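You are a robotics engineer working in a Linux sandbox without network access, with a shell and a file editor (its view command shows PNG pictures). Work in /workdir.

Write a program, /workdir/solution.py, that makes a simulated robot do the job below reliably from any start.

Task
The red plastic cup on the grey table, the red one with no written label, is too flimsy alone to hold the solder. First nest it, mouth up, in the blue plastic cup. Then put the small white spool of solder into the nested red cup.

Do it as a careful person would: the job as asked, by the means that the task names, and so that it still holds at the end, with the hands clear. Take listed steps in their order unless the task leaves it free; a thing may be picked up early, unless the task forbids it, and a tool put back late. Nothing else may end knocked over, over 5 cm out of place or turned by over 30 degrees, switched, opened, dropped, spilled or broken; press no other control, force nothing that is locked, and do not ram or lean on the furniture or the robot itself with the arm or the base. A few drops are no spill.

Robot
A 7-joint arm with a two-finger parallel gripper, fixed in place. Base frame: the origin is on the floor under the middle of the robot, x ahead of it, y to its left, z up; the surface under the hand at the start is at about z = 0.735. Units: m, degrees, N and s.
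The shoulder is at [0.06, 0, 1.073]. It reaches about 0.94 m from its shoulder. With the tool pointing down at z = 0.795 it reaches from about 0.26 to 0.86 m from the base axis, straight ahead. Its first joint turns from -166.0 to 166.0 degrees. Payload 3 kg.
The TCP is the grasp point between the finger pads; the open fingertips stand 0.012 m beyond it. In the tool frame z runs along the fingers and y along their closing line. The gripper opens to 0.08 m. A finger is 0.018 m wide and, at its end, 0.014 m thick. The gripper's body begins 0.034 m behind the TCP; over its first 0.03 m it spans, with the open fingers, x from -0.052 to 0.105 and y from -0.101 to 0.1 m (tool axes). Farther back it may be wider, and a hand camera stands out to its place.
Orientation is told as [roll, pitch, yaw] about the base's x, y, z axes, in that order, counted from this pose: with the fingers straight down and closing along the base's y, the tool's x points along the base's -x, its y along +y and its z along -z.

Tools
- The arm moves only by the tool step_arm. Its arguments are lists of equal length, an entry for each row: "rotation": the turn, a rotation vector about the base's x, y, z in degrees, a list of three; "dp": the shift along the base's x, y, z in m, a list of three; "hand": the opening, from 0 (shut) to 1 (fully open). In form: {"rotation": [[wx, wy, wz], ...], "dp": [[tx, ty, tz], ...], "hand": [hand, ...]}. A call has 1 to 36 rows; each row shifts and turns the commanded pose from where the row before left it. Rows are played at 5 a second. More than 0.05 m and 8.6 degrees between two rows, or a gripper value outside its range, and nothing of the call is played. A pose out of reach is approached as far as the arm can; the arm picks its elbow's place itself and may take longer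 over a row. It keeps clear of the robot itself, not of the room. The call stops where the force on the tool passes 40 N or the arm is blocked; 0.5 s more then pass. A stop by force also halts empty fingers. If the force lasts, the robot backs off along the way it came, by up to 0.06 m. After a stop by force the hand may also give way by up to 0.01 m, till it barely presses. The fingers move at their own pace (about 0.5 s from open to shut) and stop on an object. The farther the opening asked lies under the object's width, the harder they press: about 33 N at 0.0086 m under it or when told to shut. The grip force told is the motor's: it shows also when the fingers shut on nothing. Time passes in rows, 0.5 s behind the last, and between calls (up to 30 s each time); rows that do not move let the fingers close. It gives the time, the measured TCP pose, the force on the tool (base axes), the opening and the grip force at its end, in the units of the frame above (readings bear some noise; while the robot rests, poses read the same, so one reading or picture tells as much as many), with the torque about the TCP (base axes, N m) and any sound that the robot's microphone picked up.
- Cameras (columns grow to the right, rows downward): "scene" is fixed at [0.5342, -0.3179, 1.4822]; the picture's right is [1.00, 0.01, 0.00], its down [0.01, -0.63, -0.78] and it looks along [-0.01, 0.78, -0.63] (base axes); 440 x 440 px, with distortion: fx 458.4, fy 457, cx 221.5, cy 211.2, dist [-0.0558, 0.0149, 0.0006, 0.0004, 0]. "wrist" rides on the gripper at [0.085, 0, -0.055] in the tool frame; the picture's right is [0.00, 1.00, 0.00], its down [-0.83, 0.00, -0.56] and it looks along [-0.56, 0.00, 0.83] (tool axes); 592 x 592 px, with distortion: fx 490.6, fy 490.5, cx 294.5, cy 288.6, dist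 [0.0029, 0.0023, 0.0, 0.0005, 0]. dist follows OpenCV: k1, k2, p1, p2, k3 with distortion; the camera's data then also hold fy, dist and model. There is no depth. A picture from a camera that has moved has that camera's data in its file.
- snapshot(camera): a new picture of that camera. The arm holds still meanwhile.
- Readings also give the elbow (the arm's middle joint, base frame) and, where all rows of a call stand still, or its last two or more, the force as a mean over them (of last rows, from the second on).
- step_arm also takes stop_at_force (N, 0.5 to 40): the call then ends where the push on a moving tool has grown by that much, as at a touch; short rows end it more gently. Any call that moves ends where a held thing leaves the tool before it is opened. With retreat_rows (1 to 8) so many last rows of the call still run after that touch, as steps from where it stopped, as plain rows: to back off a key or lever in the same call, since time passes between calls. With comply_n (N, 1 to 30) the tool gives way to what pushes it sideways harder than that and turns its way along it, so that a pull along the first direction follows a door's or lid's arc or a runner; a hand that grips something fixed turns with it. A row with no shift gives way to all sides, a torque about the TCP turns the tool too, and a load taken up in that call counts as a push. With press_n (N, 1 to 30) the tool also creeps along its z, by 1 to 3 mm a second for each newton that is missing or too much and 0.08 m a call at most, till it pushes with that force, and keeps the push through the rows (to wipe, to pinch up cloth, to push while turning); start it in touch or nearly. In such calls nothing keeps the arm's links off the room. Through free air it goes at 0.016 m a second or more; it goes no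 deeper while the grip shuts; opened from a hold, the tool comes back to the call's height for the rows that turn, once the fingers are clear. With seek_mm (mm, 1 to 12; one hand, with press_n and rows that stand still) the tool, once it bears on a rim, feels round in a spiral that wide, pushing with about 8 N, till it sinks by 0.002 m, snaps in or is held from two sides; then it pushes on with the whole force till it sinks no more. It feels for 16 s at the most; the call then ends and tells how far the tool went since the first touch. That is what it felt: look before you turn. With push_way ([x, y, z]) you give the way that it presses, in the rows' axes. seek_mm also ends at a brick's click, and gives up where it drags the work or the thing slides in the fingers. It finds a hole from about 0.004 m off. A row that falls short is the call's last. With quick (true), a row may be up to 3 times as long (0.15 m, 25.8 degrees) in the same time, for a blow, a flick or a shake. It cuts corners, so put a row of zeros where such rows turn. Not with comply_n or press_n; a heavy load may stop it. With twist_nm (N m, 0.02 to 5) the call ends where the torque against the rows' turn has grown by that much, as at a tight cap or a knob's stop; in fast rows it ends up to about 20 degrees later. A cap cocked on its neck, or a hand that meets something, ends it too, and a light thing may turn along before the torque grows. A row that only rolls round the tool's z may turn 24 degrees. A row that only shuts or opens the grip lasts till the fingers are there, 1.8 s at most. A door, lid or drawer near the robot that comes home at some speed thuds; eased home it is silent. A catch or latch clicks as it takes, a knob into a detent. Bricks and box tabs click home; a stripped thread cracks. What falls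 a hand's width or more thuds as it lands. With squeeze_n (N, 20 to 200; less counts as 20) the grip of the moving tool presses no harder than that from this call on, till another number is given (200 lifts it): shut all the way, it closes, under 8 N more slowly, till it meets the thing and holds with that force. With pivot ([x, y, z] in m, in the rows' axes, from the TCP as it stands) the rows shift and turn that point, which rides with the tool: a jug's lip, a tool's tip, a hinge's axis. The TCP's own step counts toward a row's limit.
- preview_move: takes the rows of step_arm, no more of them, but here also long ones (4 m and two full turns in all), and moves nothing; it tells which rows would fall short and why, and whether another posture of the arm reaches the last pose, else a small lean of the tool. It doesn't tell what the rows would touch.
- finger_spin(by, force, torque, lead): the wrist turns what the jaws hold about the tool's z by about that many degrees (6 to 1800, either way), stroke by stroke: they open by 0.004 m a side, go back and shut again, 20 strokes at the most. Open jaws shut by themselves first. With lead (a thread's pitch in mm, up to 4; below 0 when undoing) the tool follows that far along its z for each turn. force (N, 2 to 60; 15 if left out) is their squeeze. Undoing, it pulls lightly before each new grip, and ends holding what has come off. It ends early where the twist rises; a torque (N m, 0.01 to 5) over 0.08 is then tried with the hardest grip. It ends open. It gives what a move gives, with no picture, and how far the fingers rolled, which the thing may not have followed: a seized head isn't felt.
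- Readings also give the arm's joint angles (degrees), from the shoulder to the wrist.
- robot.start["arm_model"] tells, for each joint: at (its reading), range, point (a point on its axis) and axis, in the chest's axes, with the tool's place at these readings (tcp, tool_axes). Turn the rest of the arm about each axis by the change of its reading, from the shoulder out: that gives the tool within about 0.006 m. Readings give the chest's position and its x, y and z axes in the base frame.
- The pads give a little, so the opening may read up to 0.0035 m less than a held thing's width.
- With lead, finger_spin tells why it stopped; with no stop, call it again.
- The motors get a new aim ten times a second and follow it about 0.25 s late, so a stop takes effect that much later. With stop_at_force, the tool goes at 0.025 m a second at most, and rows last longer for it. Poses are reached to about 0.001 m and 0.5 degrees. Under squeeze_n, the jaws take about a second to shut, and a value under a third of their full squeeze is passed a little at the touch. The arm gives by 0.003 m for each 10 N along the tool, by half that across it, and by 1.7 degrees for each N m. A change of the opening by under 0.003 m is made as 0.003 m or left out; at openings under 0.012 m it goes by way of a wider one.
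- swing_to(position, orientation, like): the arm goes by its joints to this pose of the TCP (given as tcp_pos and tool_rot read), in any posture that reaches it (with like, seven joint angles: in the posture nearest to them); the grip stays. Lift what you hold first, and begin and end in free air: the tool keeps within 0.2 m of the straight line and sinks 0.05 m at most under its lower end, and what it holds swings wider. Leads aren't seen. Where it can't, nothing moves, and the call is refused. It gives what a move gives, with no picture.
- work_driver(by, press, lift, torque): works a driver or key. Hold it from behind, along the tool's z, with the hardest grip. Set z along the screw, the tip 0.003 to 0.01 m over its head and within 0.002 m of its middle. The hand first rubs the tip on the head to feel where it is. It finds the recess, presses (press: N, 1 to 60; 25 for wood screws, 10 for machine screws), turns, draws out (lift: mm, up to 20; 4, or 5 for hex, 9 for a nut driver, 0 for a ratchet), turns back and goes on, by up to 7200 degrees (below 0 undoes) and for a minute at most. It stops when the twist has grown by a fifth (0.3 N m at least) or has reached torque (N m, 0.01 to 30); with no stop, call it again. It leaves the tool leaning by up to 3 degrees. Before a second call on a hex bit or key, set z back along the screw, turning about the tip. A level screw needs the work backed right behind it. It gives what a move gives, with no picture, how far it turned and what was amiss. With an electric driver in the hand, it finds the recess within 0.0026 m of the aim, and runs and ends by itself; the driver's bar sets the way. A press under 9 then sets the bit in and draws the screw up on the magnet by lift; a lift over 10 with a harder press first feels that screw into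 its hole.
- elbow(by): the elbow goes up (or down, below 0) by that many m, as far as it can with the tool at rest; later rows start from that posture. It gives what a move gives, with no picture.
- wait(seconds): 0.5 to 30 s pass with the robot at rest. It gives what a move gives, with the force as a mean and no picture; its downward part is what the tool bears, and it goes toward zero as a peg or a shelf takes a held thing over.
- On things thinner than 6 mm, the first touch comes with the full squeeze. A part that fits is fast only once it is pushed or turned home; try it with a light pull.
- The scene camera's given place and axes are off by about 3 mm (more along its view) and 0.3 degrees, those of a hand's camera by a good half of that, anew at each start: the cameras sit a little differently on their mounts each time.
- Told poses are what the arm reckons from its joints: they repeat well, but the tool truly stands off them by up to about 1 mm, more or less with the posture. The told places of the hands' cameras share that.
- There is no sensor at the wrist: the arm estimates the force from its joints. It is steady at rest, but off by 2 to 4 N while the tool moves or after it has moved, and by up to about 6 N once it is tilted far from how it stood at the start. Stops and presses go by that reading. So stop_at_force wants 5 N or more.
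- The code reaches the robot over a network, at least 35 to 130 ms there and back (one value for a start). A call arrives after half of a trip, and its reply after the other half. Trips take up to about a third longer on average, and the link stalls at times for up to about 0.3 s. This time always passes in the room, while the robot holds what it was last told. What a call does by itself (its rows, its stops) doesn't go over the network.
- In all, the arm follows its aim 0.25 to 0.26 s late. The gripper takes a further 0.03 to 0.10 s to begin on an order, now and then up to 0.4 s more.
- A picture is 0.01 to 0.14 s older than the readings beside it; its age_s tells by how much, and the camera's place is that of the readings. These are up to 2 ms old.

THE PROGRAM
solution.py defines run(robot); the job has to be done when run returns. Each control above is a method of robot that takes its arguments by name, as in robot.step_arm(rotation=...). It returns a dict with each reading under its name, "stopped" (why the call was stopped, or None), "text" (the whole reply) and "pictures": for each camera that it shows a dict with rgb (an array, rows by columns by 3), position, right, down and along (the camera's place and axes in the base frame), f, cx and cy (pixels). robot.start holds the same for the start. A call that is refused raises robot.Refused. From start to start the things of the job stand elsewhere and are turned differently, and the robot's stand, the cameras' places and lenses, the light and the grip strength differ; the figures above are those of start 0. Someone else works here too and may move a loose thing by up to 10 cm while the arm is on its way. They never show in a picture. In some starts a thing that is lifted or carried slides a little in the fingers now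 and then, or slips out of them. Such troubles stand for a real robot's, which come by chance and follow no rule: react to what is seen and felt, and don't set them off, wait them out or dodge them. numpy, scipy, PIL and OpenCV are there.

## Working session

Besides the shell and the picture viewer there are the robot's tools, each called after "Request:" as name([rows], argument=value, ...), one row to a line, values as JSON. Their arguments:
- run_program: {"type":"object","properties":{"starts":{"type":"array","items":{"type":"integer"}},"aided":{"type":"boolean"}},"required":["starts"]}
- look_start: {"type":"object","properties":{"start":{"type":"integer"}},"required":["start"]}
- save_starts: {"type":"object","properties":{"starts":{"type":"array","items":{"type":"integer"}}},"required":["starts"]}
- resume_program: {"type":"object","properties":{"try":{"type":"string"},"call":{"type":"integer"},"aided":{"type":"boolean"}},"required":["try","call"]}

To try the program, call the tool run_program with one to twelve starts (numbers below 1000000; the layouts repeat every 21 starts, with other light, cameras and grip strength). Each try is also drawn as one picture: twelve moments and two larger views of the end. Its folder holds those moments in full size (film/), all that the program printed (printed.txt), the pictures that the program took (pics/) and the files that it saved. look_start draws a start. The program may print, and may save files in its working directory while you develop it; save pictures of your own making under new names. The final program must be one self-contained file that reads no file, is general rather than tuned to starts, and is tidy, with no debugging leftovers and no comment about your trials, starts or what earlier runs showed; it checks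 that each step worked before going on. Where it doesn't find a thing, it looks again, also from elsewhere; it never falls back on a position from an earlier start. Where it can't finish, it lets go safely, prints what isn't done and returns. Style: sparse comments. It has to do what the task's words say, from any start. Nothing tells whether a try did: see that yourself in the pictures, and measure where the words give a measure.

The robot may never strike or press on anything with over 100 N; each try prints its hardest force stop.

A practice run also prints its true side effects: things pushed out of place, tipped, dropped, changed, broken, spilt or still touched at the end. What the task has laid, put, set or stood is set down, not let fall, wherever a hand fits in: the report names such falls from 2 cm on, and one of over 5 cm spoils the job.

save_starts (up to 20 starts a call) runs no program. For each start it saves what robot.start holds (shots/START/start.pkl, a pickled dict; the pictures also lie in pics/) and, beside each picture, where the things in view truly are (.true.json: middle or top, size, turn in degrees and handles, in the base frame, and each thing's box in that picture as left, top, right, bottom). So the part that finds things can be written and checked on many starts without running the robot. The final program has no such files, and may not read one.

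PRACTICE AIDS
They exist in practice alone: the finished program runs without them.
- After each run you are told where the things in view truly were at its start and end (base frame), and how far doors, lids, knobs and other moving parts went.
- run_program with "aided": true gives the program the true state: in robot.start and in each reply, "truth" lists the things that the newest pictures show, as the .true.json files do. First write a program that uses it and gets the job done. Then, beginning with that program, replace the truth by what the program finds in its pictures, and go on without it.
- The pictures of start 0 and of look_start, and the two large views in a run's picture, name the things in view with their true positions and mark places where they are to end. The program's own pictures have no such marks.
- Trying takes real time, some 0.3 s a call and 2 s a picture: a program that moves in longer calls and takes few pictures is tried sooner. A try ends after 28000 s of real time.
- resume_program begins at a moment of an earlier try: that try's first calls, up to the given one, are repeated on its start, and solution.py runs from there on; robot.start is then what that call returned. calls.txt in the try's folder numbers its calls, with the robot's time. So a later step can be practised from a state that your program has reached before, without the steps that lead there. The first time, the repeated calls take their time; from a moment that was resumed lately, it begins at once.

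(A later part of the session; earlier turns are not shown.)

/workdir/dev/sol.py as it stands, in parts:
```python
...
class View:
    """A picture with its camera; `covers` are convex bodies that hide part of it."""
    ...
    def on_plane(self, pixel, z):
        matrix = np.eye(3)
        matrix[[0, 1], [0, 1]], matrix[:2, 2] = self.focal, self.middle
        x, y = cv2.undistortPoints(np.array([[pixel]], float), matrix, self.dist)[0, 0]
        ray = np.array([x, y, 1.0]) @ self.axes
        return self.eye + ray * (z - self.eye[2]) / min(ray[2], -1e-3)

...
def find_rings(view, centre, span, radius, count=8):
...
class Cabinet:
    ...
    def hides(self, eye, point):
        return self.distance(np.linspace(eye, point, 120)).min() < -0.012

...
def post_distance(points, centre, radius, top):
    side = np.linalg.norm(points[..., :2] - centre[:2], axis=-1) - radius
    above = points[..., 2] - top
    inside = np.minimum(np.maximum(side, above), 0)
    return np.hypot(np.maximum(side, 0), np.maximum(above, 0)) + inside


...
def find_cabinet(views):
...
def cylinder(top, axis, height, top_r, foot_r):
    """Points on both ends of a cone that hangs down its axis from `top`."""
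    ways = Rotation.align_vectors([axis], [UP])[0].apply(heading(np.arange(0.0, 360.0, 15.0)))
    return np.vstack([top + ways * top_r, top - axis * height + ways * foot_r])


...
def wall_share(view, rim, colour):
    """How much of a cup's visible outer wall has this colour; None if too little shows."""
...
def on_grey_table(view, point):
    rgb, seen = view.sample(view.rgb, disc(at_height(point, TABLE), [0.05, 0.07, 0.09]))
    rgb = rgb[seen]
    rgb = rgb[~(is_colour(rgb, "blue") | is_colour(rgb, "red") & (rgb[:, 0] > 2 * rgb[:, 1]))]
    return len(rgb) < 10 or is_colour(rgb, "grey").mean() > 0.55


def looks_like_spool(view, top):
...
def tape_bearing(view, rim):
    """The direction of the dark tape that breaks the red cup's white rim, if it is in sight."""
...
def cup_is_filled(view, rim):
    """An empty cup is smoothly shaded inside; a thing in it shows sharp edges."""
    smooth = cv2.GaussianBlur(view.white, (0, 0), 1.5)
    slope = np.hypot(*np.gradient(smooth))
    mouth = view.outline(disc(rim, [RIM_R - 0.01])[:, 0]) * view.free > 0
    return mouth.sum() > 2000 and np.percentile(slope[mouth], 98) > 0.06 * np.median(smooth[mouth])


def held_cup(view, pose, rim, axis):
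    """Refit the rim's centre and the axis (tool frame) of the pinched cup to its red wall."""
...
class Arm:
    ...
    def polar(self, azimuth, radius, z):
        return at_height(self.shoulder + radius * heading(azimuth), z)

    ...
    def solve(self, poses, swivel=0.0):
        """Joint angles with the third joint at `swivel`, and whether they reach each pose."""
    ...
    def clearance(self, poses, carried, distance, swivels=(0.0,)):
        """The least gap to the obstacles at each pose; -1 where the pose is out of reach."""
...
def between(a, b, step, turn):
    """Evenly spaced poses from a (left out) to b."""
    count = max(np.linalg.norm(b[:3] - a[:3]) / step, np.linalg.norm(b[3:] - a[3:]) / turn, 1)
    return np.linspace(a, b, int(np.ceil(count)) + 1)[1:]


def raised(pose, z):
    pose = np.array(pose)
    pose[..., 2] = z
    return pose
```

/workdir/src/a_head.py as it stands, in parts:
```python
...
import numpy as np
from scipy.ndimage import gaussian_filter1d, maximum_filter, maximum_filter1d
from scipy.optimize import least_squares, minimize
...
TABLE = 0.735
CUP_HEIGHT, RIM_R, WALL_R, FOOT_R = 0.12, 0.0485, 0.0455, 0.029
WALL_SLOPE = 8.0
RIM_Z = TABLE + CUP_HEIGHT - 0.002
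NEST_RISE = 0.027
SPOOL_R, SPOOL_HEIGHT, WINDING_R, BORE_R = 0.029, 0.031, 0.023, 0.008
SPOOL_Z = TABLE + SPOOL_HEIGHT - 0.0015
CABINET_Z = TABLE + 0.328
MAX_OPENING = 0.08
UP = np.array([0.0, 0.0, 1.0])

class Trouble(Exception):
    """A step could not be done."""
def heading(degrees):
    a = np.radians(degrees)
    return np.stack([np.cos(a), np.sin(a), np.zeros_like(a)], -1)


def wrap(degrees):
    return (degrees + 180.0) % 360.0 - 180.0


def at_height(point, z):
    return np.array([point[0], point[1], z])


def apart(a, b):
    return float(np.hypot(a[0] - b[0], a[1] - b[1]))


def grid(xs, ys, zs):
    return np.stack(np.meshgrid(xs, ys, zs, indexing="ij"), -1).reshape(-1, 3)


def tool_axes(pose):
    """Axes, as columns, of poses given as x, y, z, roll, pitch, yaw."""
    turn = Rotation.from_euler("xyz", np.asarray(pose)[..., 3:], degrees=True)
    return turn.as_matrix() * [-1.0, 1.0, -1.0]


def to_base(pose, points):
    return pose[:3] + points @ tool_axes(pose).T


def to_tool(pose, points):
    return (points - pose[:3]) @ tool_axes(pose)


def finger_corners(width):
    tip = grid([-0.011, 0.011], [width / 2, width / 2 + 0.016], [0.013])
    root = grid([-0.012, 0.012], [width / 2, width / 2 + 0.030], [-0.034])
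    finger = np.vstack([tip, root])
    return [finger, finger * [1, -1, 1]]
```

```bash
cd /workdir && cat > src/f_hand.py <<'E'


Load = namedtuple("Load", "kind top axis origin")  # top and axis in the tool frame


class Mover:
    """Moves the arm around what is known to stand on the table."""

    def __init__(self, robot):
        self.robot, self.reading, self.arm = robot, robot.start, Arm(robot.start)
        self.opening = min(robot.start["width"], MAX_OPENING)
        self.cabinet, self.load, self.places = None, None, {}

    @property
    def joints(self):
        return np.array(self.reading["joint angles"])

    @property
    def pose(self):
        """The measured pose, its yaw counted through the turns of the last joint."""
        pose = np.array([*self.reading["tcp_pos"], *self.reading["tool_rot"]], float)
        rough = self.arm.azimuth(pose) - self.joints[6]
        pose[5] = rough + wrap(pose[5] - rough)
        return pose

    def load_body(self, grow=0.0):
        height, top_r, foot_r = {"red": (CUP_HEIGHT, RIM_R, FOOT_R),
                                 "spool": (SPOOL_HEIGHT, SPOOL_R, SPOOL_R)}[self.load.kind]
        return cylinder(self.load.top, self.load.axis, height + grow, top_r + grow, foot_r + grow)

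    def gaps(self, poses, swivels, ignore=None):
        def distance(points):
            gap = self.cabinet.distance(points) if self.cabinet else np.ones(points.shape[:-1])
            for kind, top in self.places.items():
                if kind != ignore:
                    radius = SPOOL_R if kind == "spool" else RIM_R + 0.003
                    gap = np.minimum(gap, post_distance(points, top, radius, top[2] + 0.003))
            return gap

        carried = finger_corners(max(self.opening, self.reading["width"]))
        carried += [self.load_body()] if self.load else []
        return self.arm.clearance(poses, np.vstack(carried), distance, swivels)

    def descent_gaps(self, poses, swivel, ignore):
        """The least gap on the way straight down to each pose."""
        levels = np.linspace(poses, raised(poses, CARRY_Z), 5).reshape(-1, 6)
        return self.gaps(levels, (swivel - 5.0, swivel + 5.0), ignore).reshape(5, -1).min(0)

    def choose(self, poses, cost, ignore):
        """The pose and arm posture that leave room enough at the least cost."""
        twist = poses[:, 5] - self.arm.azimuth(poses)
        cost = cost + 2e-5 * abs(poses[:, 5] - self.pose[5]) + 2e-5 * abs(twist - 20)
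        usable = np.flatnonzero((twist > -105) & (twist < 195) & np.isfinite(cost))
        choices = []
        for swivel in (0.0, 15.0, -15.0):
            gaps = self.descent_gaps(poses[usable], swivel, ignore)
            merit = np.minimum(gaps, ROOM) - cost[usable] - 1e-4 * abs(swivel)
            best = np.argmax(np.where(gaps > LEAST_ROOM, merit, -1))
            if gaps[best] > LEAST_ROOM:
                choices.append((merit[best], usable[best], swivel))
            if gaps[best] > ROOM:
                break
        if not choices:
            raise Trouble(f"there is no room for the hand at {NAMES[ignore]}")
        return max(choices)[1:]

    def move(self, waypoints, step=0.03, **guard):
        """Follow straight lines through the waypoints; tell whether the last was reached."""
        poses = [self.pose]
        for waypoint in waypoints:
            poses += list(between(poses[-1], waypoint, step, 7.0))
        poses = np.array(poses)
        turns = Rotation.from_euler("xyz", poses[:, 3:], degrees=True)
        rotations = (turns[1:] * turns[:-1].inv()).as_rotvec(degrees=True).tolist()
        shifts = np.diff(poses[:, :3], axis=0).tolist()
        for i in range(0, len(shifts), 36):
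            rows = slice(i, i + 36)
            self.reading = self.robot.step_arm(
                rotation=rotations[rows], dp=shifts[rows],
                hand=[self.opening / MAX_OPENING] * len(shifts[rows]), **guard)
            if self.reading["stopped"]:
                return False
        return np.linalg.norm(self.pose[:3] - poses[-1, :3]) < 0.006

    def go(self, *waypoints):
        arrived = self.move(waypoints, 0.022 if self.load else 0.035)
        self.check_grip()
        if not arrived:
            raise Trouble(f"the arm fell short ({self.reading['stopped']})")

    def rise(self):
        if self.pose[2] < CARRY_Z - 0.005:
            self.go(raised(self.pose, CARRY_Z))

    def routes(self, start, goal):
        yield [goal]
        top = max(start[2], goal[2])
        for z in (top, max(top, 1.15), max(top, 1.25)):
            yield [raised(start, z), raised(goal, z), goal]
            for pull in (0.06, 0.14, 0.25):
                vias = [raised(start, z), raised(goal, z)]
                for via in vias:
                    radius = max(apart(via, self.arm.shoulder) - pull, 0.36)
                    via[:3] = self.arm.polar(self.arm.azimuth(via), radius, z)
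                yield [vias[1], goal]
                yield [vias[0], goal]
                yield [*vias, goal]

    def travel(self, goal):
        """Go to a pose in the open by the first route that keeps clear of everything."""
        self.rise()
        start, tried = self.pose, []
        for route in self.routes(start, goal):
            legs = [between(a, b, 0.015, 6.0) for a, b in zip([start] + route, route)]
            gaps = self.gaps(np.vstack([start, *legs]), (-22.0, 22.0))
            tried.append((gaps[1:].min(), route))
            if gaps[1:].min() > min(ROOM, gaps[0], gaps[-1]) - 0.004 and gaps[1:].min() > 0:
                return self.go(*route)
        gap, route = max(tried, key=lambda entry: entry[0])
        if gap < LEAST_ROOM:
            raise Trouble("there is no free way for the arm")
        self.go(*route)

    def swing(self, pose, swivel):
        """Take up a pose in the open with a given posture; tell whether that was possible."""
        like = self.arm.solve(pose[None], swivel)[0][0]
        try:
            self.reading = self.robot.swing_to(
                position=pose[:3].tolist(), orientation=wrap(pose[3:]).tolist(), like=like.tolist())
        except self.robot.Refused:
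            return False
        self.check_grip()
        return not self.reading["stopped"]

    def make_room(self, goal, swivel, ignore):
        """Before a descent, move the elbow if the arm would come close to something."""
        def gap(angle):
            return self.descent_gaps(goal[None], angle, ignore)[0]

        if gap(self.joints[2]) < min(gap(swivel), ROOM) - 0.003:
            self.swing(self.pose, swivel)
        if gap(self.joints[2]) < LEAST_ROOM / 2:
            raise Trouble(f"the arm would touch something at {NAMES[ignore]}")

    def set_fingers(self, opening, **squeeze):
        self.opening = opening
        still = [[0.0, 0.0, 0.0]] * 3
        for _ in range(3):
            self.reading = self.robot.step_arm(
                rotation=still, dp=still, hand=[opening / MAX_OPENING] * 3, **squeeze)
            if (self.reading["width"] > opening - 0.004 if opening
                    else self.reading["grip_force"] > 15):
                return

    def check_grip(self):
        if self.load is None:
            return
        low, high = GRIP_WIDTHS[self.load.kind]
        if self.reading["grip_force"] < 5 or not low < self.reading["width"] < high:
            self.lose_load()

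    def lose_load(self):
        kind, top = self.load.kind, to_base(self.pose, self.load.top)
        self.places[kind], self.load = at_height(top, TOPS[kind]), None
        raise Trouble(f"{NAMES[kind]} is not in the fingers")
E
cat > src/g_job.py <<'E'


class Job(Mover):
    def __init__(self, robot):
        super().__init__(robot)
        self.tape = None

    def view(self, camera="wrist"):
        picture = self.robot.snapshot(camera=camera)["pictures"][camera]
        covers = [to_base(self.pose, c) for c in finger_corners(self.reading["width"])]
        if self.load and camera == "wrist":
            self.refit_load(View(picture, covers))
        if self.load:
            covers.append(to_base(self.pose, self.load_body(0.003)))
        return View(picture, covers)

    def refit_load(self, view):
        """Follow the held thing as it slides in the fingers."""
        pose, load = self.pose, self.load
        if load.kind == "red":
            fit = held_cup(view, pose, load.top, load.axis)
            if fit is None:
                self.lose_load()
            self.load = load._replace(top=fit[0], axis=fit[1])
        else:
            rings = find_rings(view, to_base(pose, load.top), 0.015, SPOOL_R, 1)
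            top = to_tool(pose, rings[0].true_centre) if rings else load.top
            if 0.003 < np.linalg.norm(top - load.top) < 0.02:
                self.load = load._replace(top=top)

    def sightings(self, view, kind, centre, span):
        """Yield (merit, top) for what may be this thing; merit 0 if its colour is not in sight."""
        for ring in find_rings(view, centre, span, SPOOL_R if kind == "spool" else RIM_R, 12):
            reach = np.linalg.norm(ring.centre - view.eye)
            top = ring.true_centre if reach < 0.36 else ring.centre
            if (abs(ring.true_centre[2] - centre[2]) > 0.007 + 0.045 * reach
                    or apart(top, self.arm.shoulder) > 0.87 or not on_grey_table(view, top)
                    or self.cabinet and self.cabinet.hides(view.eye, top)):
                continue
            if kind == "spool":
                share = float(looks_like_spool(view, top))
            else:
                share = wall_share(view, at_height(top, RIM_Z), "red" if kind == "red" else "blue")
            if share is None or share > 0.6:
                yield (share or 0.0) * ring.support, top

    def locate(self, view, kind, centre=None, span=0.14):
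        """Update a thing's place from a view; tell whether it was seen."""
        last = self.places.get(kind)
        others = [top for name, top in self.places.items() if name != kind]
        found = [(merit, top) for merit, top
                 in self.sightings(view, kind, last if centre is None else centre, span)
                 if merit or last is not None and apart(top, last) < 0.12
                 and all(apart(top, other) > 0.05 for other in others)]
        if not found:
            return False
        top = self.places[kind] = max(found, key=lambda entry: entry[0])[1]
        if kind == "red":
            bearing = tape_bearing(view, top)
            self.tape = self.tape if bearing is None else bearing
        return True

    def locate_anywhere(self, view, kind):
        return self.locate(view, kind, view.on_plane(view.middle, TOPS[kind]), 0.6)

    def survey(self, kinds, azimuth, views=()):
        """Look over the table from high up, ever farther to the sides, till all is found."""
        views, missing, tilt = list(views), set(kinds), self.pose[3:5] * bool(self.load)
        here = self.arm.azimuth(self.pose)
        self.travel(np.array([*self.arm.polar(here, 0.42, 1.27), *tilt, here]))
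        for offset in (0, -25, 25, -50, 50, -75, 75, -100, 100, -12, 12, -37, 37):
            bearing = np.clip(azimuth + offset, -150.0, 150.0)
            if not any(self.swing(np.array([*self.arm.polar(bearing, r, 1.38), *tilt, bearing]), 0.0)
                       for r in (0.36, 0.45)):
                continue
            views.append(self.view())
            if self.cabinet is None and len(views) > 2:
                self.cabinet = find_cabinet(views)
            missing -= {kind for kind in kinds if self.locate_anywhere(views[-1], kind)}
            if not missing and self.cabinet:
                return
        if missing:
            raise Trouble(" and ".join(NAMES[kind] for kind in sorted(missing)) + " could not be found")

    def find_all(self):
        scene = View(self.robot.start["pictures"]["scene"])
        azimuth = self.arm.azimuth(scene.on_plane(scene.middle, TABLE))
        self.survey(("red", "blue", "spool"), azimuth, [scene])

    def watch(self, kind):
        """Look at a thing, and again till it rests if it has moved. Give the last view, or None."""
        tolerance = 0.004
        for _ in range(12):
            before, view = self.places[kind], self.view()
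            if not self.locate(view, kind):
                return None
            if apart(before, self.places[kind]) < tolerance:
                return view
            tolerance = 0.001
            self.reading = self.robot.wait(seconds=0.5)
        raise Trouble(f"{NAMES[kind]} does not come to rest")

    def search(self, kind):
        """Find a thing again that is not where it was."""
        before = self.places[kind]
        if not self.locate_anywhere(self.view("scene"), kind) or apart(before, self.places[kind]) < 0.015:
            self.survey((kind,), self.arm.azimuth(before))

    def home_in(self, kind, options, hover):
        """Bring the hand `hover` above the best of the optional poses at a thing; give that pose."""
        def holds(planned):
            if not self.watch(kind):
                self.rise()
                self.search(kind)
                return None
            poses, cost = options()
            change = abs(poses[index] - planned)
            if np.isfinite(cost[index]) and change[:3].max() < 0.008 and change[3:].max() < 4:
                return poses[index]

        for _ in range(8):
            poses, cost = options()
            index, swivel = self.choose(poses, cost, kind)
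            self.travel(raised(poses[index], CARRY_Z))
            goal = holds(poses[index])
            if goal is None:
                continue
            self.make_room(goal, swivel, kind)
            self.go(raised(goal, goal[2] + hover))
            goal = holds(goal)
            if goal is not None:
                if apart(goal, self.pose) > 0.002:
                    self.go(raised(goal, self.pose[2]))
                return goal
        raise Trouble(f"the hand could not be lined up with {NAMES[kind]}")

    def cup_grasps(self):
        """Pinches on the rim, the fingers leaning with the wall and clear of the tape."""
        yaw, side = grid(YAWS, [1.0, -1.0], [0.0]).T[:2]
        outward = yaw + 90.0 * side
        tcp = self.places["red"] + WALL_R * heading(outward) - 0.009 * UP
        cost = np.zeros(len(yaw))
        if self.tape is not None:
            cost[abs(wrap(outward - self.tape)) < 40] = np.inf
        return np.column_stack([tcp, -WALL_SLOPE * side, 0 * yaw, yaw]), cost

    def spool_grasps(self):
        """Grips on the winding, with the pads between the flanges."""
        yaw, pitch = grid(YAWS, [0.0, -10.0, 10.0, -17.0], [0.0]).T[:2]
        poses = np.column_stack([np.zeros((len(yaw), 4)), pitch, yaw])
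        middle = at_height(self.places["spool"], TABLE + SPOOL_HEIGHT / 2 + 0.001)
        poses[:, :3] = middle - PAD_AHEAD * tool_axes(poses)[:, :, 2]
        return poses, 4e-4 * abs(pitch)

    def placings(self, top):
        """Poses that hold the load upright with its top at this place."""
        x, y, z = self.load.axis * [-1, 1, -1]
        poses = np.zeros((len(YAWS), 6))
        poses[:, 3:5], poses[:, 5] = np.degrees([np.arctan2(y, z), -np.arcsin(x)]), YAWS
        poses[:, :3] = top - tool_axes(poses) @ self.load.top
        return poses, np.zeros(len(YAWS))

    def take(self, kind, options, opening, squeeze):
        self.set_fingers(opening)
        grasp = self.home_in(kind, options, 0.055)
        if not self.move([grasp], 0.005, stop_at_force=10):
            raise Trouble(f"the fingers met something at {NAMES[kind]}")
        self.set_fingers(0.0, squeeze_n=squeeze)
        pose, top = self.pose, self.places.pop(kind)
        self.load = Load(kind, to_tool(pose, top), UP @ tool_axes(pose), pose)
        self.check_grip()
        self.rise()
        self.view()

    def release(self, opening):
        self.load = None
        self.set_fingers(opening)
        if self.reading["width"] < opening - 0.008:
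            raise Trouble("the fingers do not open")
        self.move([raised(self.pose, self.pose[2] + 0.03)], 0.008)
        self.rise()

    def nest_cup(self):
        if self.load is None:
            self.take("red", self.cup_grasps, CUP_OPENING, 30)
        seat = self.home_in(
            "blue", lambda: self.placings(at_height(self.places["blue"], TOPS["nest"])), 0.112)
        self.move([raised(seat, seat[2] - 0.008)], 0.005, stop_at_force=6)
        self.check_grip()
        if self.pose[2] > seat[2] + 0.008:
            raise Trouble("the red cup did not go all the way into the blue cup")
        self.move([raised(self.pose, max(self.pose[2] + 0.002, seat[2] + 0.001))])
        self.places["red"] = at_height(self.places["blue"], TOPS["nest"])
        self.release(CUP_OPENING)

    def drop_poses(self):
        """The open fingers do not fit into the mouth, so their tips stay just above the rim."""
        poses, cost = self.placings(self.places["nest"])
        tips = np.vstack(finger_corners(MAX_OPENING)) @ tool_axes(poses[0]).T
        return raised(poses, self.places["nest"][2] + 0.005 - tips[:, 2].min()), cost

    def fill_cup(self):
        if self.load is None:
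            self.take("spool", self.spool_grasps, MAX_OPENING, 40)
        goal = self.home_in("nest", self.drop_poses, 0.028)
        if not self.move([goal], 0.005, stop_at_force=8):
            self.check_grip()
            raise Trouble("the spool met the rim")
        self.check_grip()
        self.release(0.066)

    def inspect(self, kind):
        """Look into a cup from straight above; give the view, or None if it is not there."""
        for _ in range(3):
            aim = self.places[kind]
            poses = np.array([[aim[0], aim[1], CARRY_Z, 0.0, 0.0, yaw] for yaw in YAWS])
            self.travel(poses[self.choose(poses, np.zeros(len(poses)), kind)[0]])
            view = self.watch(kind)
            if view is None or apart(aim, self.places[kind]) < 0.015:
                return view

    def is_nested(self):
        """A rim must stand over the blue wall at the height of a fully nested cup."""
        apart_places = dict(self.places)
        self.places.pop("red", None)
        self.places["nest"] = at_height(self.places.pop("blue"), TOPS["nest"])
        for _ in range(2):
            if self.inspect("nest") and abs(self.places["nest"][2] - TOPS["nest"]) < 0.01:
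                return True
        self.places = apart_places
        return False

    def is_filled(self):
        view = self.inspect("nest")
        if view is None:
            self.search("nest")
            view = self.inspect("nest")
        if view and cup_is_filled(view, self.places["nest"]):
            return True
        if "spool" not in self.places:
            self.survey(("spool",), self.arm.azimuth(self.places["nest"]))
        return False

    def back_off(self):
        if self.load is None and self.opening == 0:
            self.set_fingers(min(self.reading["width"] + 0.03, MAX_OPENING))
        self.move([raised(self.pose, max(self.pose[2], CARRY_Z))], 0.02)

    def insist(self, step, is_done):
        """Repeat a step till a look confirms it."""
        reason = "a look did not confirm it"
        for _ in range(5):
            try:
                step()
            except Trouble as trouble:
                reason = trouble
                self.back_off()
            if self.load is None and is_done():
                return
        raise Trouble(reason)

    def let_go(self):
        """Set a held thing down where it was taken from, and clear the hand."""
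        try:
            if self.load:
                origin = self.load.origin
                self.travel(raised(origin, CARRY_Z))
                self.move([origin], 0.005, stop_at_force=6)
                self.release(CUP_OPENING if self.load.kind == "red" else MAX_OPENING)
        except (Trouble, self.robot.Refused) as trouble:
            print(f"Setting it down failed: {trouble}.")
        self.back_off()


def run(robot):
    job = Job(robot)
    left = ["nesting the red cup in the blue cup", "putting the spool into the nested cup"]
    try:
        job.find_all()
        job.insist(job.nest_cup, job.is_nested)
        left.pop(0)
        job.insist(job.fill_cup, job.is_filled)
    except (Trouble, robot.Refused) as trouble:
        job.let_go()
        print(f"Not done: {' and '.join(left)}, because {trouble}.")
    else:
        print("Done: the red cup is nested in the blue cup and holds the spool.")
E
python3 - <<'E'
p='src/a_head.py'; s=open(p).read()
s=s.replace('''MAX_OPENING = 0.08
''','''TOPS = {"red": RIM_Z, "blue": RIM_Z, "nest": RIM_Z + NEST_RISE, "spool": SPOOL_Z}
NAMES = {"red": "the red cup", "blue": "the blue cup", "nest": "the nested cup",
         "spool": "the spool"}

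MAX_OPENING, CUP_OPENING = 0.08, 0.034
PAD_AHEAD = 0.0035  # from the TCP to the middle of the pads
GRIP_WIDTHS = {"red": (-0.001, 0.012), "spool": (0.025, 0.062)}
CARRY_Z = 1.0
ROOM, LEAST_ROOM = 0.03, 0.006  # wanted and least gap between the robot and other things
YAWS = np.arange(-200.0, 340.0, 5.0)
''').replace(", maximum_filter1d","").replace("SPOOL_R, SPOOL_HEIGHT, WINDING_R, BORE_R = 0.029, 0.031, 0.023, 0.008","SPOOL_R, SPOOL_HEIGHT = 0.029, 0.031")
open(p,'w').write(s)
E
cat > dev/trace.py <<'E'


# ---- development tracing (not part of the final file)
import time as _time, pickle as _pickle, traceback as _tb
_run = run
def run(robot):
    log = open("log.txt", "w", buffering=1)
    depth = [0]; count = [0]
    def fmt(x):
        if isinstance(x, np.ndarray): return str(np.round(x, 4).tolist()) if x.size <= 7 else "arr"
        if isinstance(x, (float, np.floating)): return "%.4g" % x
        if isinstance(x, (list, tuple)): return "(" + ",".join(fmt(v) for v in x) + ")"
        if isinstance(x, View): return "view"
        if callable(x): return "fn"
        return str(x)
    def wrapm(cls, name, extra):
        f = getattr(cls, name)
        def g(self, *a, **k):
            depth[0] += 1; r = "EXC"
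            try:
                r = f(self, *a, **k); return r
            except Exception as e:
                r = "EXC " + repr(e); raise
            finally:
                depth[0] -= 1
                print("%5.1f" % self.reading["time_s"], " " * depth[0] + name, fmt(a), k or "", "->", fmt(r), extra(self, a), file=log)
        setattr(cls, name, g)
    st = lambda s, a: "| %s F%s w%.4f g%.0f J3 %.0f %s" % (fmt(np.round(s.pose, 4)), s.reading["force"], s.reading["width"], s.reading["grip_force"], s.joints[2], s.reading["stopped"] or "")
    no = lambda s, a: ""
    for n in ("move", "swing", "set_fingers"): wrapm(Mover, n, st)
    wrapm(Mover, "choose", no); wrapm(Mover, "make_room", lambda s, a: "gap %.3f" % s.descent_gaps(a[0][None], s.joints[2], a[2])[0])
    wrapm(Job, "locate", lambda s, a: fmt(s.places.get(a[1])) + (" tape %s" % s.tape if a[1] == "red" else ""))
    wrapm(Job, "refit_load", lambda s, a: fmt(s.load[1:3]) if s.load else "")
    wrapm(Job, "survey", lambda s, a: fmt((s.cabinet.origin, s.cabinet.axes[0])) if s.cabinet else "")
    for n in ("search", "take", "release", "nest_cup", "fill_cup", "is_nested", "is_filled", "let_go", "back_off"): wrapm(Job, n, no)
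    view = Job.view
    def v(self, camera="wrist"):
        class R:
            def __getattr__(s, n): return getattr(robot, n)
            def snapshot(s, camera):
                o = robot.snapshot(camera=camera)
                _pickle.dump(dict(o=o, last={k: x for k, x in self.reading.items() if k != "pictures"}, load=self.load and tuple(self.load), places=dict(self.places)), open("snap%02d.pkl" % count[0], "wb"))
                print("      snap", count[0], camera, [(t["name"][:4], t["centre"], t.get("tilt")) for t in o.get("truth", []) if t["name"][:4] in ("tape", "blue", "sold")] or "", file=log); count[0] += 1
                return o
        self.robot = R()
        try: return view(self, camera)
        finally: self.robot = robot
    Job.view = v
    _run(robot)
    print("cpu %.1f" % _time.process_time(), file=log)
E
cat > dev/build.sh <<'E'
#!/bin/bash
cd /workdir; cat src/*.py > solution.py
if [ "$1" = dev ]; then cat dev/trace.py >> solution.py; fi
python3 -c "import ast;ast.parse(open('solution.py').read())" && wc -l solution.py
E
chmod +x dev/build.sh; dev/build.sh dev
```

```text
965 solution.py
```

Request:
run_program(starts=[7,16])

```text
start 7: the program ran to its end; ended at 72 s after 49 calls; force stops 0; side effects: none; picture: runs/011_start7/film.png
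truly, at the start (base frame, m): taped plastic cup middle [0.356, 0.666, 0.795], turned 0.0 degrees; blue plastic cup middle [0.095, 0.697, 0.795], turned 1.0 degrees; solder spool middle [0.575, 0.485, 0.75], turned -176.0 degrees
truly, at the end (base frame, m): taped plastic cup middle [0.096, 0.697, 0.822], turned 0.0 degrees; blue plastic cup middle [0.098, 0.697, 0.795], turned 1.0 degrees; solder spool middle [0.098, 0.695, 0.793], turned -179.0 degrees; motor cable middle [0.165, 0.88, 0.813]; motor cable middle [0.164, 0.849, 0.785]; motor cable middle [0.163, 0.859, 0.791]; motor cable middle [0.162, 0.869, 0.798]; carton lid middle [0.052, 0.924, 0.77], turned to -0.0 degrees (shut 0.0, open 150.0); inlet connector middle [0.298, 0.739, 0.747], turned 30.0 degrees; small carton middle [0.052, 0.938, 0.753], turned 0.0 degrees; limit switch middle [0.172, 0.93, 0.743], turned -25.0 degrees; parts bag middle [0.324, 0.823, 0.751]; motor connector middle [-0.186, 0.825, 0.745], turned 0.0 degrees; limit switch cable middle [0.332, 0.978, 0.836]; screwdriver middle [-0.098, 0.939, 0.747], turned -70.0 degrees; emergency stop button middle [0.512, 0.625, 1.09], slid to 0.0 (shut 0.0, open 0.008)
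truly, parts that move: emergency stop button slides from 0 (shut) to 8 (open) mm: 0 at the start, 0 to 0 on the way, 0 at the end; enable button slides from 0 (shut) to 4 (open) mm: -0 at the start, -0 to -0 on the way, -0 at the end; cabinet mains switch turns from -10 (shut) to 10 (open) degrees: 10 at the start, 10 to 10 on the way, 10 at the end; carton lid turns from 0 (shut) to 150 (open) degrees: -0 at the start, -0 to -0 on the way, -0 at the end
Done: the red cup is nested in the blue cup and holds the spool.

start 16: the program ran to its end; ended at 81 s after 56 calls; force stops 0; side effects: none; picture: runs/011_start16/film.png
truly, at the start (base frame, m): taped plastic cup middle [0.613, 0.423, 0.795], turned 53.0 degrees; blue plastic cup middle [0.375, 0.499, 0.795], turned -69.0 degrees; solder spool middle [0.559, 0.123, 0.75], turned 150.0 degrees
truly, at the end (base frame, m): taped plastic cup middle [0.38, 0.498, 0.822], turned 79.0 degrees; blue plastic cup middle [0.38, 0.501, 0.795], turned -75.0 degrees; solder spool middle [0.38, 0.502, 0.793], turned 153.0 degrees; motor connector middle [0.417, 0.75, 0.745], turned -45.0 degrees; motor cable middle [0.681, 0.52, 0.785]; motor cable middle [0.687, 0.528, 0.791]; motor cable middle [0.694, 0.535, 0.798]; motor cable middle [0.704, 0.541, 0.813]; carton lid middle [0.655, 0.652, 0.77], turned to -0.0 degrees (shut 0.0, open 150.0); small carton middle [0.665, 0.662, 0.753], turned -45.0 degrees; inlet connector middle [0.698, 0.347, 0.747], turned -15.0 degrees; screwdriver middle [0.56, 0.768, 0.747], turned -115.0 degrees
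truly, parts that move: emergency stop button slides from 0 (shut) to 8 (open) mm: 0 at the start, 0 to 0 on the way, 0 at the end; carton lid turns from 0 (shut) to 150 (open) degrees: -0 at the start, -0 to -0 on the way, -0 at the end; enable button slides from 0 (shut) to 4 (open) mm: -0 at the start, -0 to -0 on the way, -0 at the end; cabinet mains switch turns from -10 (shut) to 10 (open) degrees: 10 at the start, 10 to 10 on the way, 10 at the end
Done: the red cup is nested in the blue cup and holds the spool.
```

```bash
cd /workdir && cut -c1-200 runs/011_start7/log.txt | sed -E 's/\(\(\[[^)]*\)/(..)/' | grep -v '^ *snap'; wc -l src/*
```

```text
  1.6  move (..),0.035)  -> True | [0.4422, 0.1759, 1.2702, 0.1, -0.2, 24.9] F[0.4, -0.5, -1.6] w0.0800 g0 J3 -1 
  3.0  swing ([0.2924, 0.2751, 1.38, 0.0, 0.0, 49.8129],0)  -> True | [0.2924, 0.2757, 1.3803, -0.1, -0.2, 49.9] F[0.6, -1.6, -0.5] w0.0800 g0 J3 1 
  3.0  locate (view,red,[0.4939, 0.5139, 0.853],0.6)  -> True [0.36, 0.6613, 0.853] tape 200.0
  3.0  locate (view,blue,[0.4939, 0.5139, 0.853],0.6)  -> False None
  3.0  locate (view,spool,[0.533, 0.5601, 0.7645],0.6)  -> True [0.574, 0.4817, 0.7645]
  4.9  swing ([0.3869, 0.1512, 1.38, 0.0, 0.0, 24.8129],0)  -> True | [0.3872, 0.1509, 1.3802, 0.0, 0.1, 24.6] F[-1.5, 1.8, 0.0] w0.0800 g0 J3 1 
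  4.9  locate (view,red,[0.6677, 0.2784, 0.853],0.6)  -> False [0.36, 0.6613, 0.853] tape 200.0
  4.9  locate (view,blue,[0.6677, 0.2784, 0.853],0.6)  -> False None
  4.9  locate (view,spool,[0.7222, 0.3031, 0.7645],0.6)  -> True [0.5751, 0.4801, 0.7645]
  7.8  swing ([0.1544, 0.3475, 1.38, 0.0, 0.0, 74.8129],0)  -> True | [0.1539, 0.3473, 1.3802, 0.0, 0.1, 75.0] F[-0.2, -1.0, 0.6] w0.0800 g0 J3 2 
  7.8  locate (view,red,[0.2334, 0.6452, 0.853],0.6)  -> True [0.359, 0.6621, 0.853] tape 200.0
  7.8  locate (view,blue,[0.2334, 0.6452, 0.853],0.6)  -> True [0.0977, 0.694, 0.853]
  7.8  locate (view,spool,[0.2489, 0.7029, 0.7645],0.6)  -> True [0.5732, 0.4827, 0.7645]
  7.8 survey ((red,blue,spool),49.81,(view))  -> None ([0.5125, 0.6168, 0.0],[0.9591, 0.2831, 0.0])
  9.6   set_fingers (0.034)  -> None | [0.1546, 0.3471, 1.3803, 0.1, 0.1, 74.9] F[-0.5, -0.7, 0.8] w0.0345 g0 J3 2 
  9.6   choose (arr,arr,red)  -> (96,0) 
 13.5   move (..),0.035)  -> True | [0.3283, 0.6984, 0.9997, -8.2, -0.1, 40.0] F[1.6, 0.5, 0.9] w0.0345 g0 J3 1 
 13.5   locate (view,red)  -> True [0.3605, 0.6641, 0.8506] tape 200.0
 13.5   make_room ([0.3312, 0.699, 0.8416, -8.0, 0.0, 40.0],0,red)  -> None gap 0.028
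 14.9   move (..),0.035)  -> True | [0.3322, 0.6986, 0.8953, -7.7, 0.0, 40.1] F[0.6, 0.6, 1.2] w0.0345 g0 J3 1 
 14.9   locate (view,red)  -> True [0.3602, 0.6644, 0.8501] tape 200.0
 17.8   move (..),0.005) {'stop_at_force': 10} -> True | [0.3309, 0.6996, 0.8418, -8.2, -0.2, 40.1] F[1.4, 0.5, 0.2] w0.0345 g0 J3 1 
 19.2   set_fingers (0) {'squeeze_n': 30} -> None | [0.3309, 0.6996, 0.8421, -8.3, -0.2, 39.6] F[1.3, -0.2, 1.9] w0.0046 g24 J3 1 
 21.4   move (..),0.022)  -> True | [0.3306, 0.6993, 0.9997, -8.2, -0.2, 39.6] F[0.7, -0.7, -0.6] w0.0046 g23 J3 2 
 21.4   refit_load (view)  -> None ([-0.0002, -0.0465, -0.0013],[-0.0035, -0.1444, -0.9895])
 21.4  take (red,fn,0.034,30)  -> None 
 21.4  choose (arr,arr,blue)  -> (48,0) 
 24.8  move (..),0.022)  -> True | [0.0677, 0.7297, 0.9997, -8.1, -0.2, 40.0] F[1.8, 0.3, -0.7] w0.0046 g23 J3 7 
 24.8  refit_load (view)  -> None ([-0.0002, -0.0465, -0.0013],[-0.0035, -0.1444, -0.9895])
 24.8  locate (view,blue)  -> True [0.0964, 0.6953, 0.8497]
 24.8  make_room ([0.0668, 0.7303, 0.872, -8.3, -0.2, 40.0],0,blue)  -> None gap 0.156
 25.9  move (..),0.022)  -> True | [0.0671, 0.7299, 0.9836, -8.8, 0.1, 40.0] F[2.2, -0.6, -1.1] w0.0046 g23 J3 4 
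 25.9  refit_load (view)  -> None ([-0.0002, -0.0465, -0.0013],[-0.0035, -0.1444, -0.9895])
 25.9  locate (view,blue)  -> True [0.0965, 0.6957, 0.8498]
 31.6  move (..),0.005) {'stop_at_force': 6} -> False | [0.0674, 0.7307, 0.8693, -8.2, 0.0, 40.0] F[-0.2, -2.2, -0.2] w0.0046 g23 J3 4 stopped in row 24: the for
 32.3  move (..))  -> True | [0.0672, 0.7303, 0.8734, -8.1, -0.1, 40.0] F[0.5, 0.0, -2.4] w0.0046 g23 J3 4 
 33.7   set_fingers (0.034)  -> None | [0.0672, 0.7303, 0.8734, -8.1, -0.1, 40.0] F[0.6, 0.0, -2.0] w0.0335 g0 J3 4 
 35.1   move (..),0.008)  -> True | [0.0673, 0.7302, 0.9036, -8.1, -0.1, 40.0] F[1.7, 0.4, -1.6] w0.0335 g0 J3 4 
 36.5   move (..),0.035)  -> True | [0.0672, 0.7298, 0.9993, -8.1, -0.1, 40.0] F[1.1, -2.1, -0.5] w0.0335 g0 J3 5 
 36.5  release (0.034)  -> None 
 36.5 nest_cup ()  -> None 
 36.5  choose (arr,arr,nest)  -> (48,0) 
 37.5  move (..),0.035)  -> True | [0.0961, 0.6961, 1.0005, 0.1, 0.0, 40.2] F[0.5, 0.9, -1.7] w0.0335 g0 J3 7 
 37.5  locate (view,nest)  -> True [0.0964, 0.697, 0.8769]
 37.5 is_nested ()  -> True 
 39.3   set_fingers (0.08)  -> None | [0.0966, 0.6961, 1.0006, 0.0, 0.0, 40.2] F[1.1, -0.9, -2.3] w0.0800 g0 J3 7 
 39.3   choose (arr,arr,spool)  -> (249,15) 
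 44.4   move (..),0.035)  -> True | [0.5737, 0.482, 1.0001, -0.1, -10.0, 110.0] F[-0.8, -0.3, 0.6] w0.0800 g0 J3 -4 
 44.4   locate (view,spool)  -> True [0.5757, 0.4873, 0.7617]
 45.6   locate (view,spool)  -> True [0.5757, 0.4874, 0.7622]
 47.0    swing ([0.5732, 0.4821, 0.9994, -0.2, -10.1, 110.0],15)  -> True | [0.5734, 0.4821, 0.9994, -0.3, -9.9, 110.0] F[0.4, -1.5, -1.4] w0.0800 g0 J3 14 
 47.0   make_room ([0.5759, 0.4868, 0.7549, 0.0, -10.0, 110.0],15,spool)  -> None gap 0.020
 48.8   move (..),0.035)  -> True | [0.5764, 0.487, 0.8105, 0.2, -10.3, 110.0] F[0.3, -0.4, 2.0] w0.0800 g0 J3 13 
 48.8   locate (view,spool)  -> True [0.5758, 0.4877, 0.7611]
 51.9   move (..),0.005) {'stop_at_force': 10} -> True | [0.576, 0.487, 0.7549, -0.1, -9.9, 110.1] F[-0.1, -1.0, 0.2] w0.0800 g0 J3 12 
 53.4   set_fingers (0) {'squeeze_n': 40} -> None | [0.5758, 0.4868, 0.7544, 0.1, -9.9, 110.0] F[0.4, 0.5, 0.0] w0.0445 g22 J3 12 
 56.4   move (..),0.022)  -> True | [0.5752, 0.4867, 0.9999, 0.1, -9.8, 110.1] F[-0.3, -0.4, -1.4] w0.0443 g23 J3 15 
 56.4   refit_load (view)  -> None ([-0.002, -0.0003, -0.0064],[-0.1719, 0.0017, -0.9851])
 56.4  take (spool,fn,0.08,40)  -> None 
 56.4  choose (arr,arr,nest)  -> (62,0) 
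 63.2  move (..),0.022)  -> True | [0.0967, 0.697, 1.0004, 0.0, -9.8, 110.1] F[1.2, 0.3, -2.2] w0.0443 g23 J3 29 
 63.2  refit_load (view)  -> None ([-0.002, -0.0003, -0.0064],[-0.1719, 0.0017, -0.9851])
 63.2  locate (view,nest)  -> True [0.0956, 0.7002, 0.8771]
 63.2  make_room ([0.0956, 0.6993, 0.8969, 0.1, -9.9, 110.0],0,nest)  -> None gap 0.176
 64.8  move (..),0.022)  -> True | [0.0958, 0.6995, 0.925, 0.0, -9.9, 110.1] F[1.0, 1.1, -1.1] w0.0443 g22 J3 26 
 64.8  refit_load (view)  -> None ([-0.002, -0.0003, -0.0064],[-0.1719, 0.0017, -0.9851])
 64.8  locate (view,nest)  -> True [0.0959, 0.7002, 0.8759]
 66.7  move (..),0.005) {'stop_at_force': 8} -> True | [0.0955, 0.6997, 0.8958, 0.0, -9.9, 110.1] F[-0.3, -0.1, -1.5] w0.0443 g22 J3 25 
 68.0   set_fingers (0.066)  -> None | [0.0955, 0.6997, 0.8958, 0.0, -9.9, 110.1] F[-0.4, -0.6, -1.0] w0.0663 g0 J3 25 
 69.4   move (..),0.008)  -> True | [0.0957, 0.699, 0.9254, 0.0, -9.8, 110.1] F[-0.6, 0.1, -1.3] w0.0663 g0 J3 26 
 70.6   move (..),0.035)  -> True | [0.0958, 0.6987, 0.9999, 0.0, -9.9, 110.1] F[-0.3, -0.1, -1.1] w0.0663 g0 J3 28 
 70.6  release (0.066)  -> None 
 70.6 fill_cup ()  -> None 
 70.6  choose (arr,arr,nest)  -> (62,0) 
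 71.6  move (..),0.035)  -> True | [0.0959, 0.7005, 1.0003, 0.1, -0.2, 109.6] F[-0.7, -0.8, 1.8] w0.0663 g0 J3 26 
 71.6  locate (view,nest)  -> True [0.0994, 0.6985, 0.8766]
 71.6 is_filled ()  -> True 
cpu 4.3
   74 src/a_head.py
  126 src/b_view.py
   85 src/c_find.py
   85 src/d_things.py
   93 src/e_arm.py
  165 src/f_hand.py
  287 src/g_job.py
  915 total
```

View /workdir/runs/011_start7/film.png

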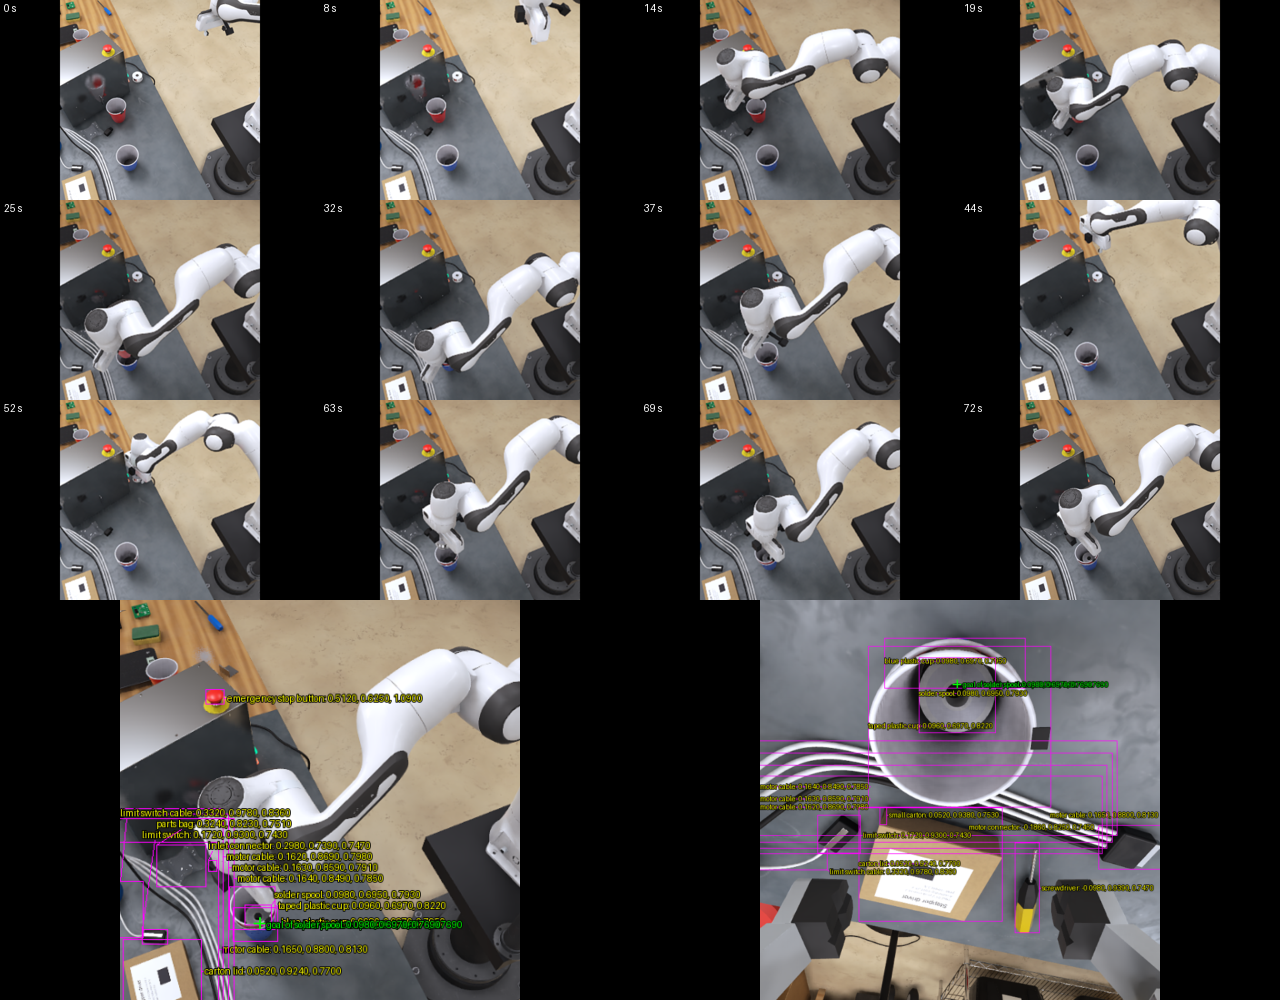

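```bash
cd /workdir && python3 - <<'E'
p='src/g_job.py'; s=open(p).read()
s=s.replace('''        top = self.places[kind] = max(found, key=lambda entry: entry[0])[1]
''','''        top = max(found, key=lambda entry: entry[0])[1]
        self.places[kind] = top if kind == "nest" else at_height(top, TOPS[kind])
''')
s=s.replace('''        return raised(poses, self.places["nest"][2] + 0.005 - tips[:, 2].min()), cost''','''        rim = max(self.places["nest"][2], TOPS["nest"])
        return raised(poses, rim + 0.005 - tips[:, 2].min()), cost''')
open(p,'w').write(s)
E
dev/build.sh dev
cat > dev/summ.py <<'E'
import sys,glob,re
for d in sorted(glob.glob('/workdir/runs/%s_*'%sys.argv[1]),key=lambda d:int(d.split('start')[1])):
    try: L=open(d+'/log.txt').read().splitlines()
    except Exception: print(d,'no log'); continue
    S=int(d.split('start')[1])
    exc=[re.sub(r'.*EXC ','',l)[:70] for l in L if 'EXC' in l]
    n=lambda w:sum((' '+w+' ') in l for l in L)
    gaps=[l.split('gap ')[-1] for l in L if 'make_room' in l]
    ws=[re.search(r' w(\S+)',l).group(1) for l in L if 'squeeze' in l]
    print(S,'L%d'%(S%21),'t',L[-2][:5],'snaps',n('snap'),'search',n('search'),'survey',n('survey'),'gaps',','.join(gaps),'w',','.join(ws),list(dict.fromkeys(exc)),open(d+'/printed.txt').read()[:4])
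E
```

```text
967 solution.py
```

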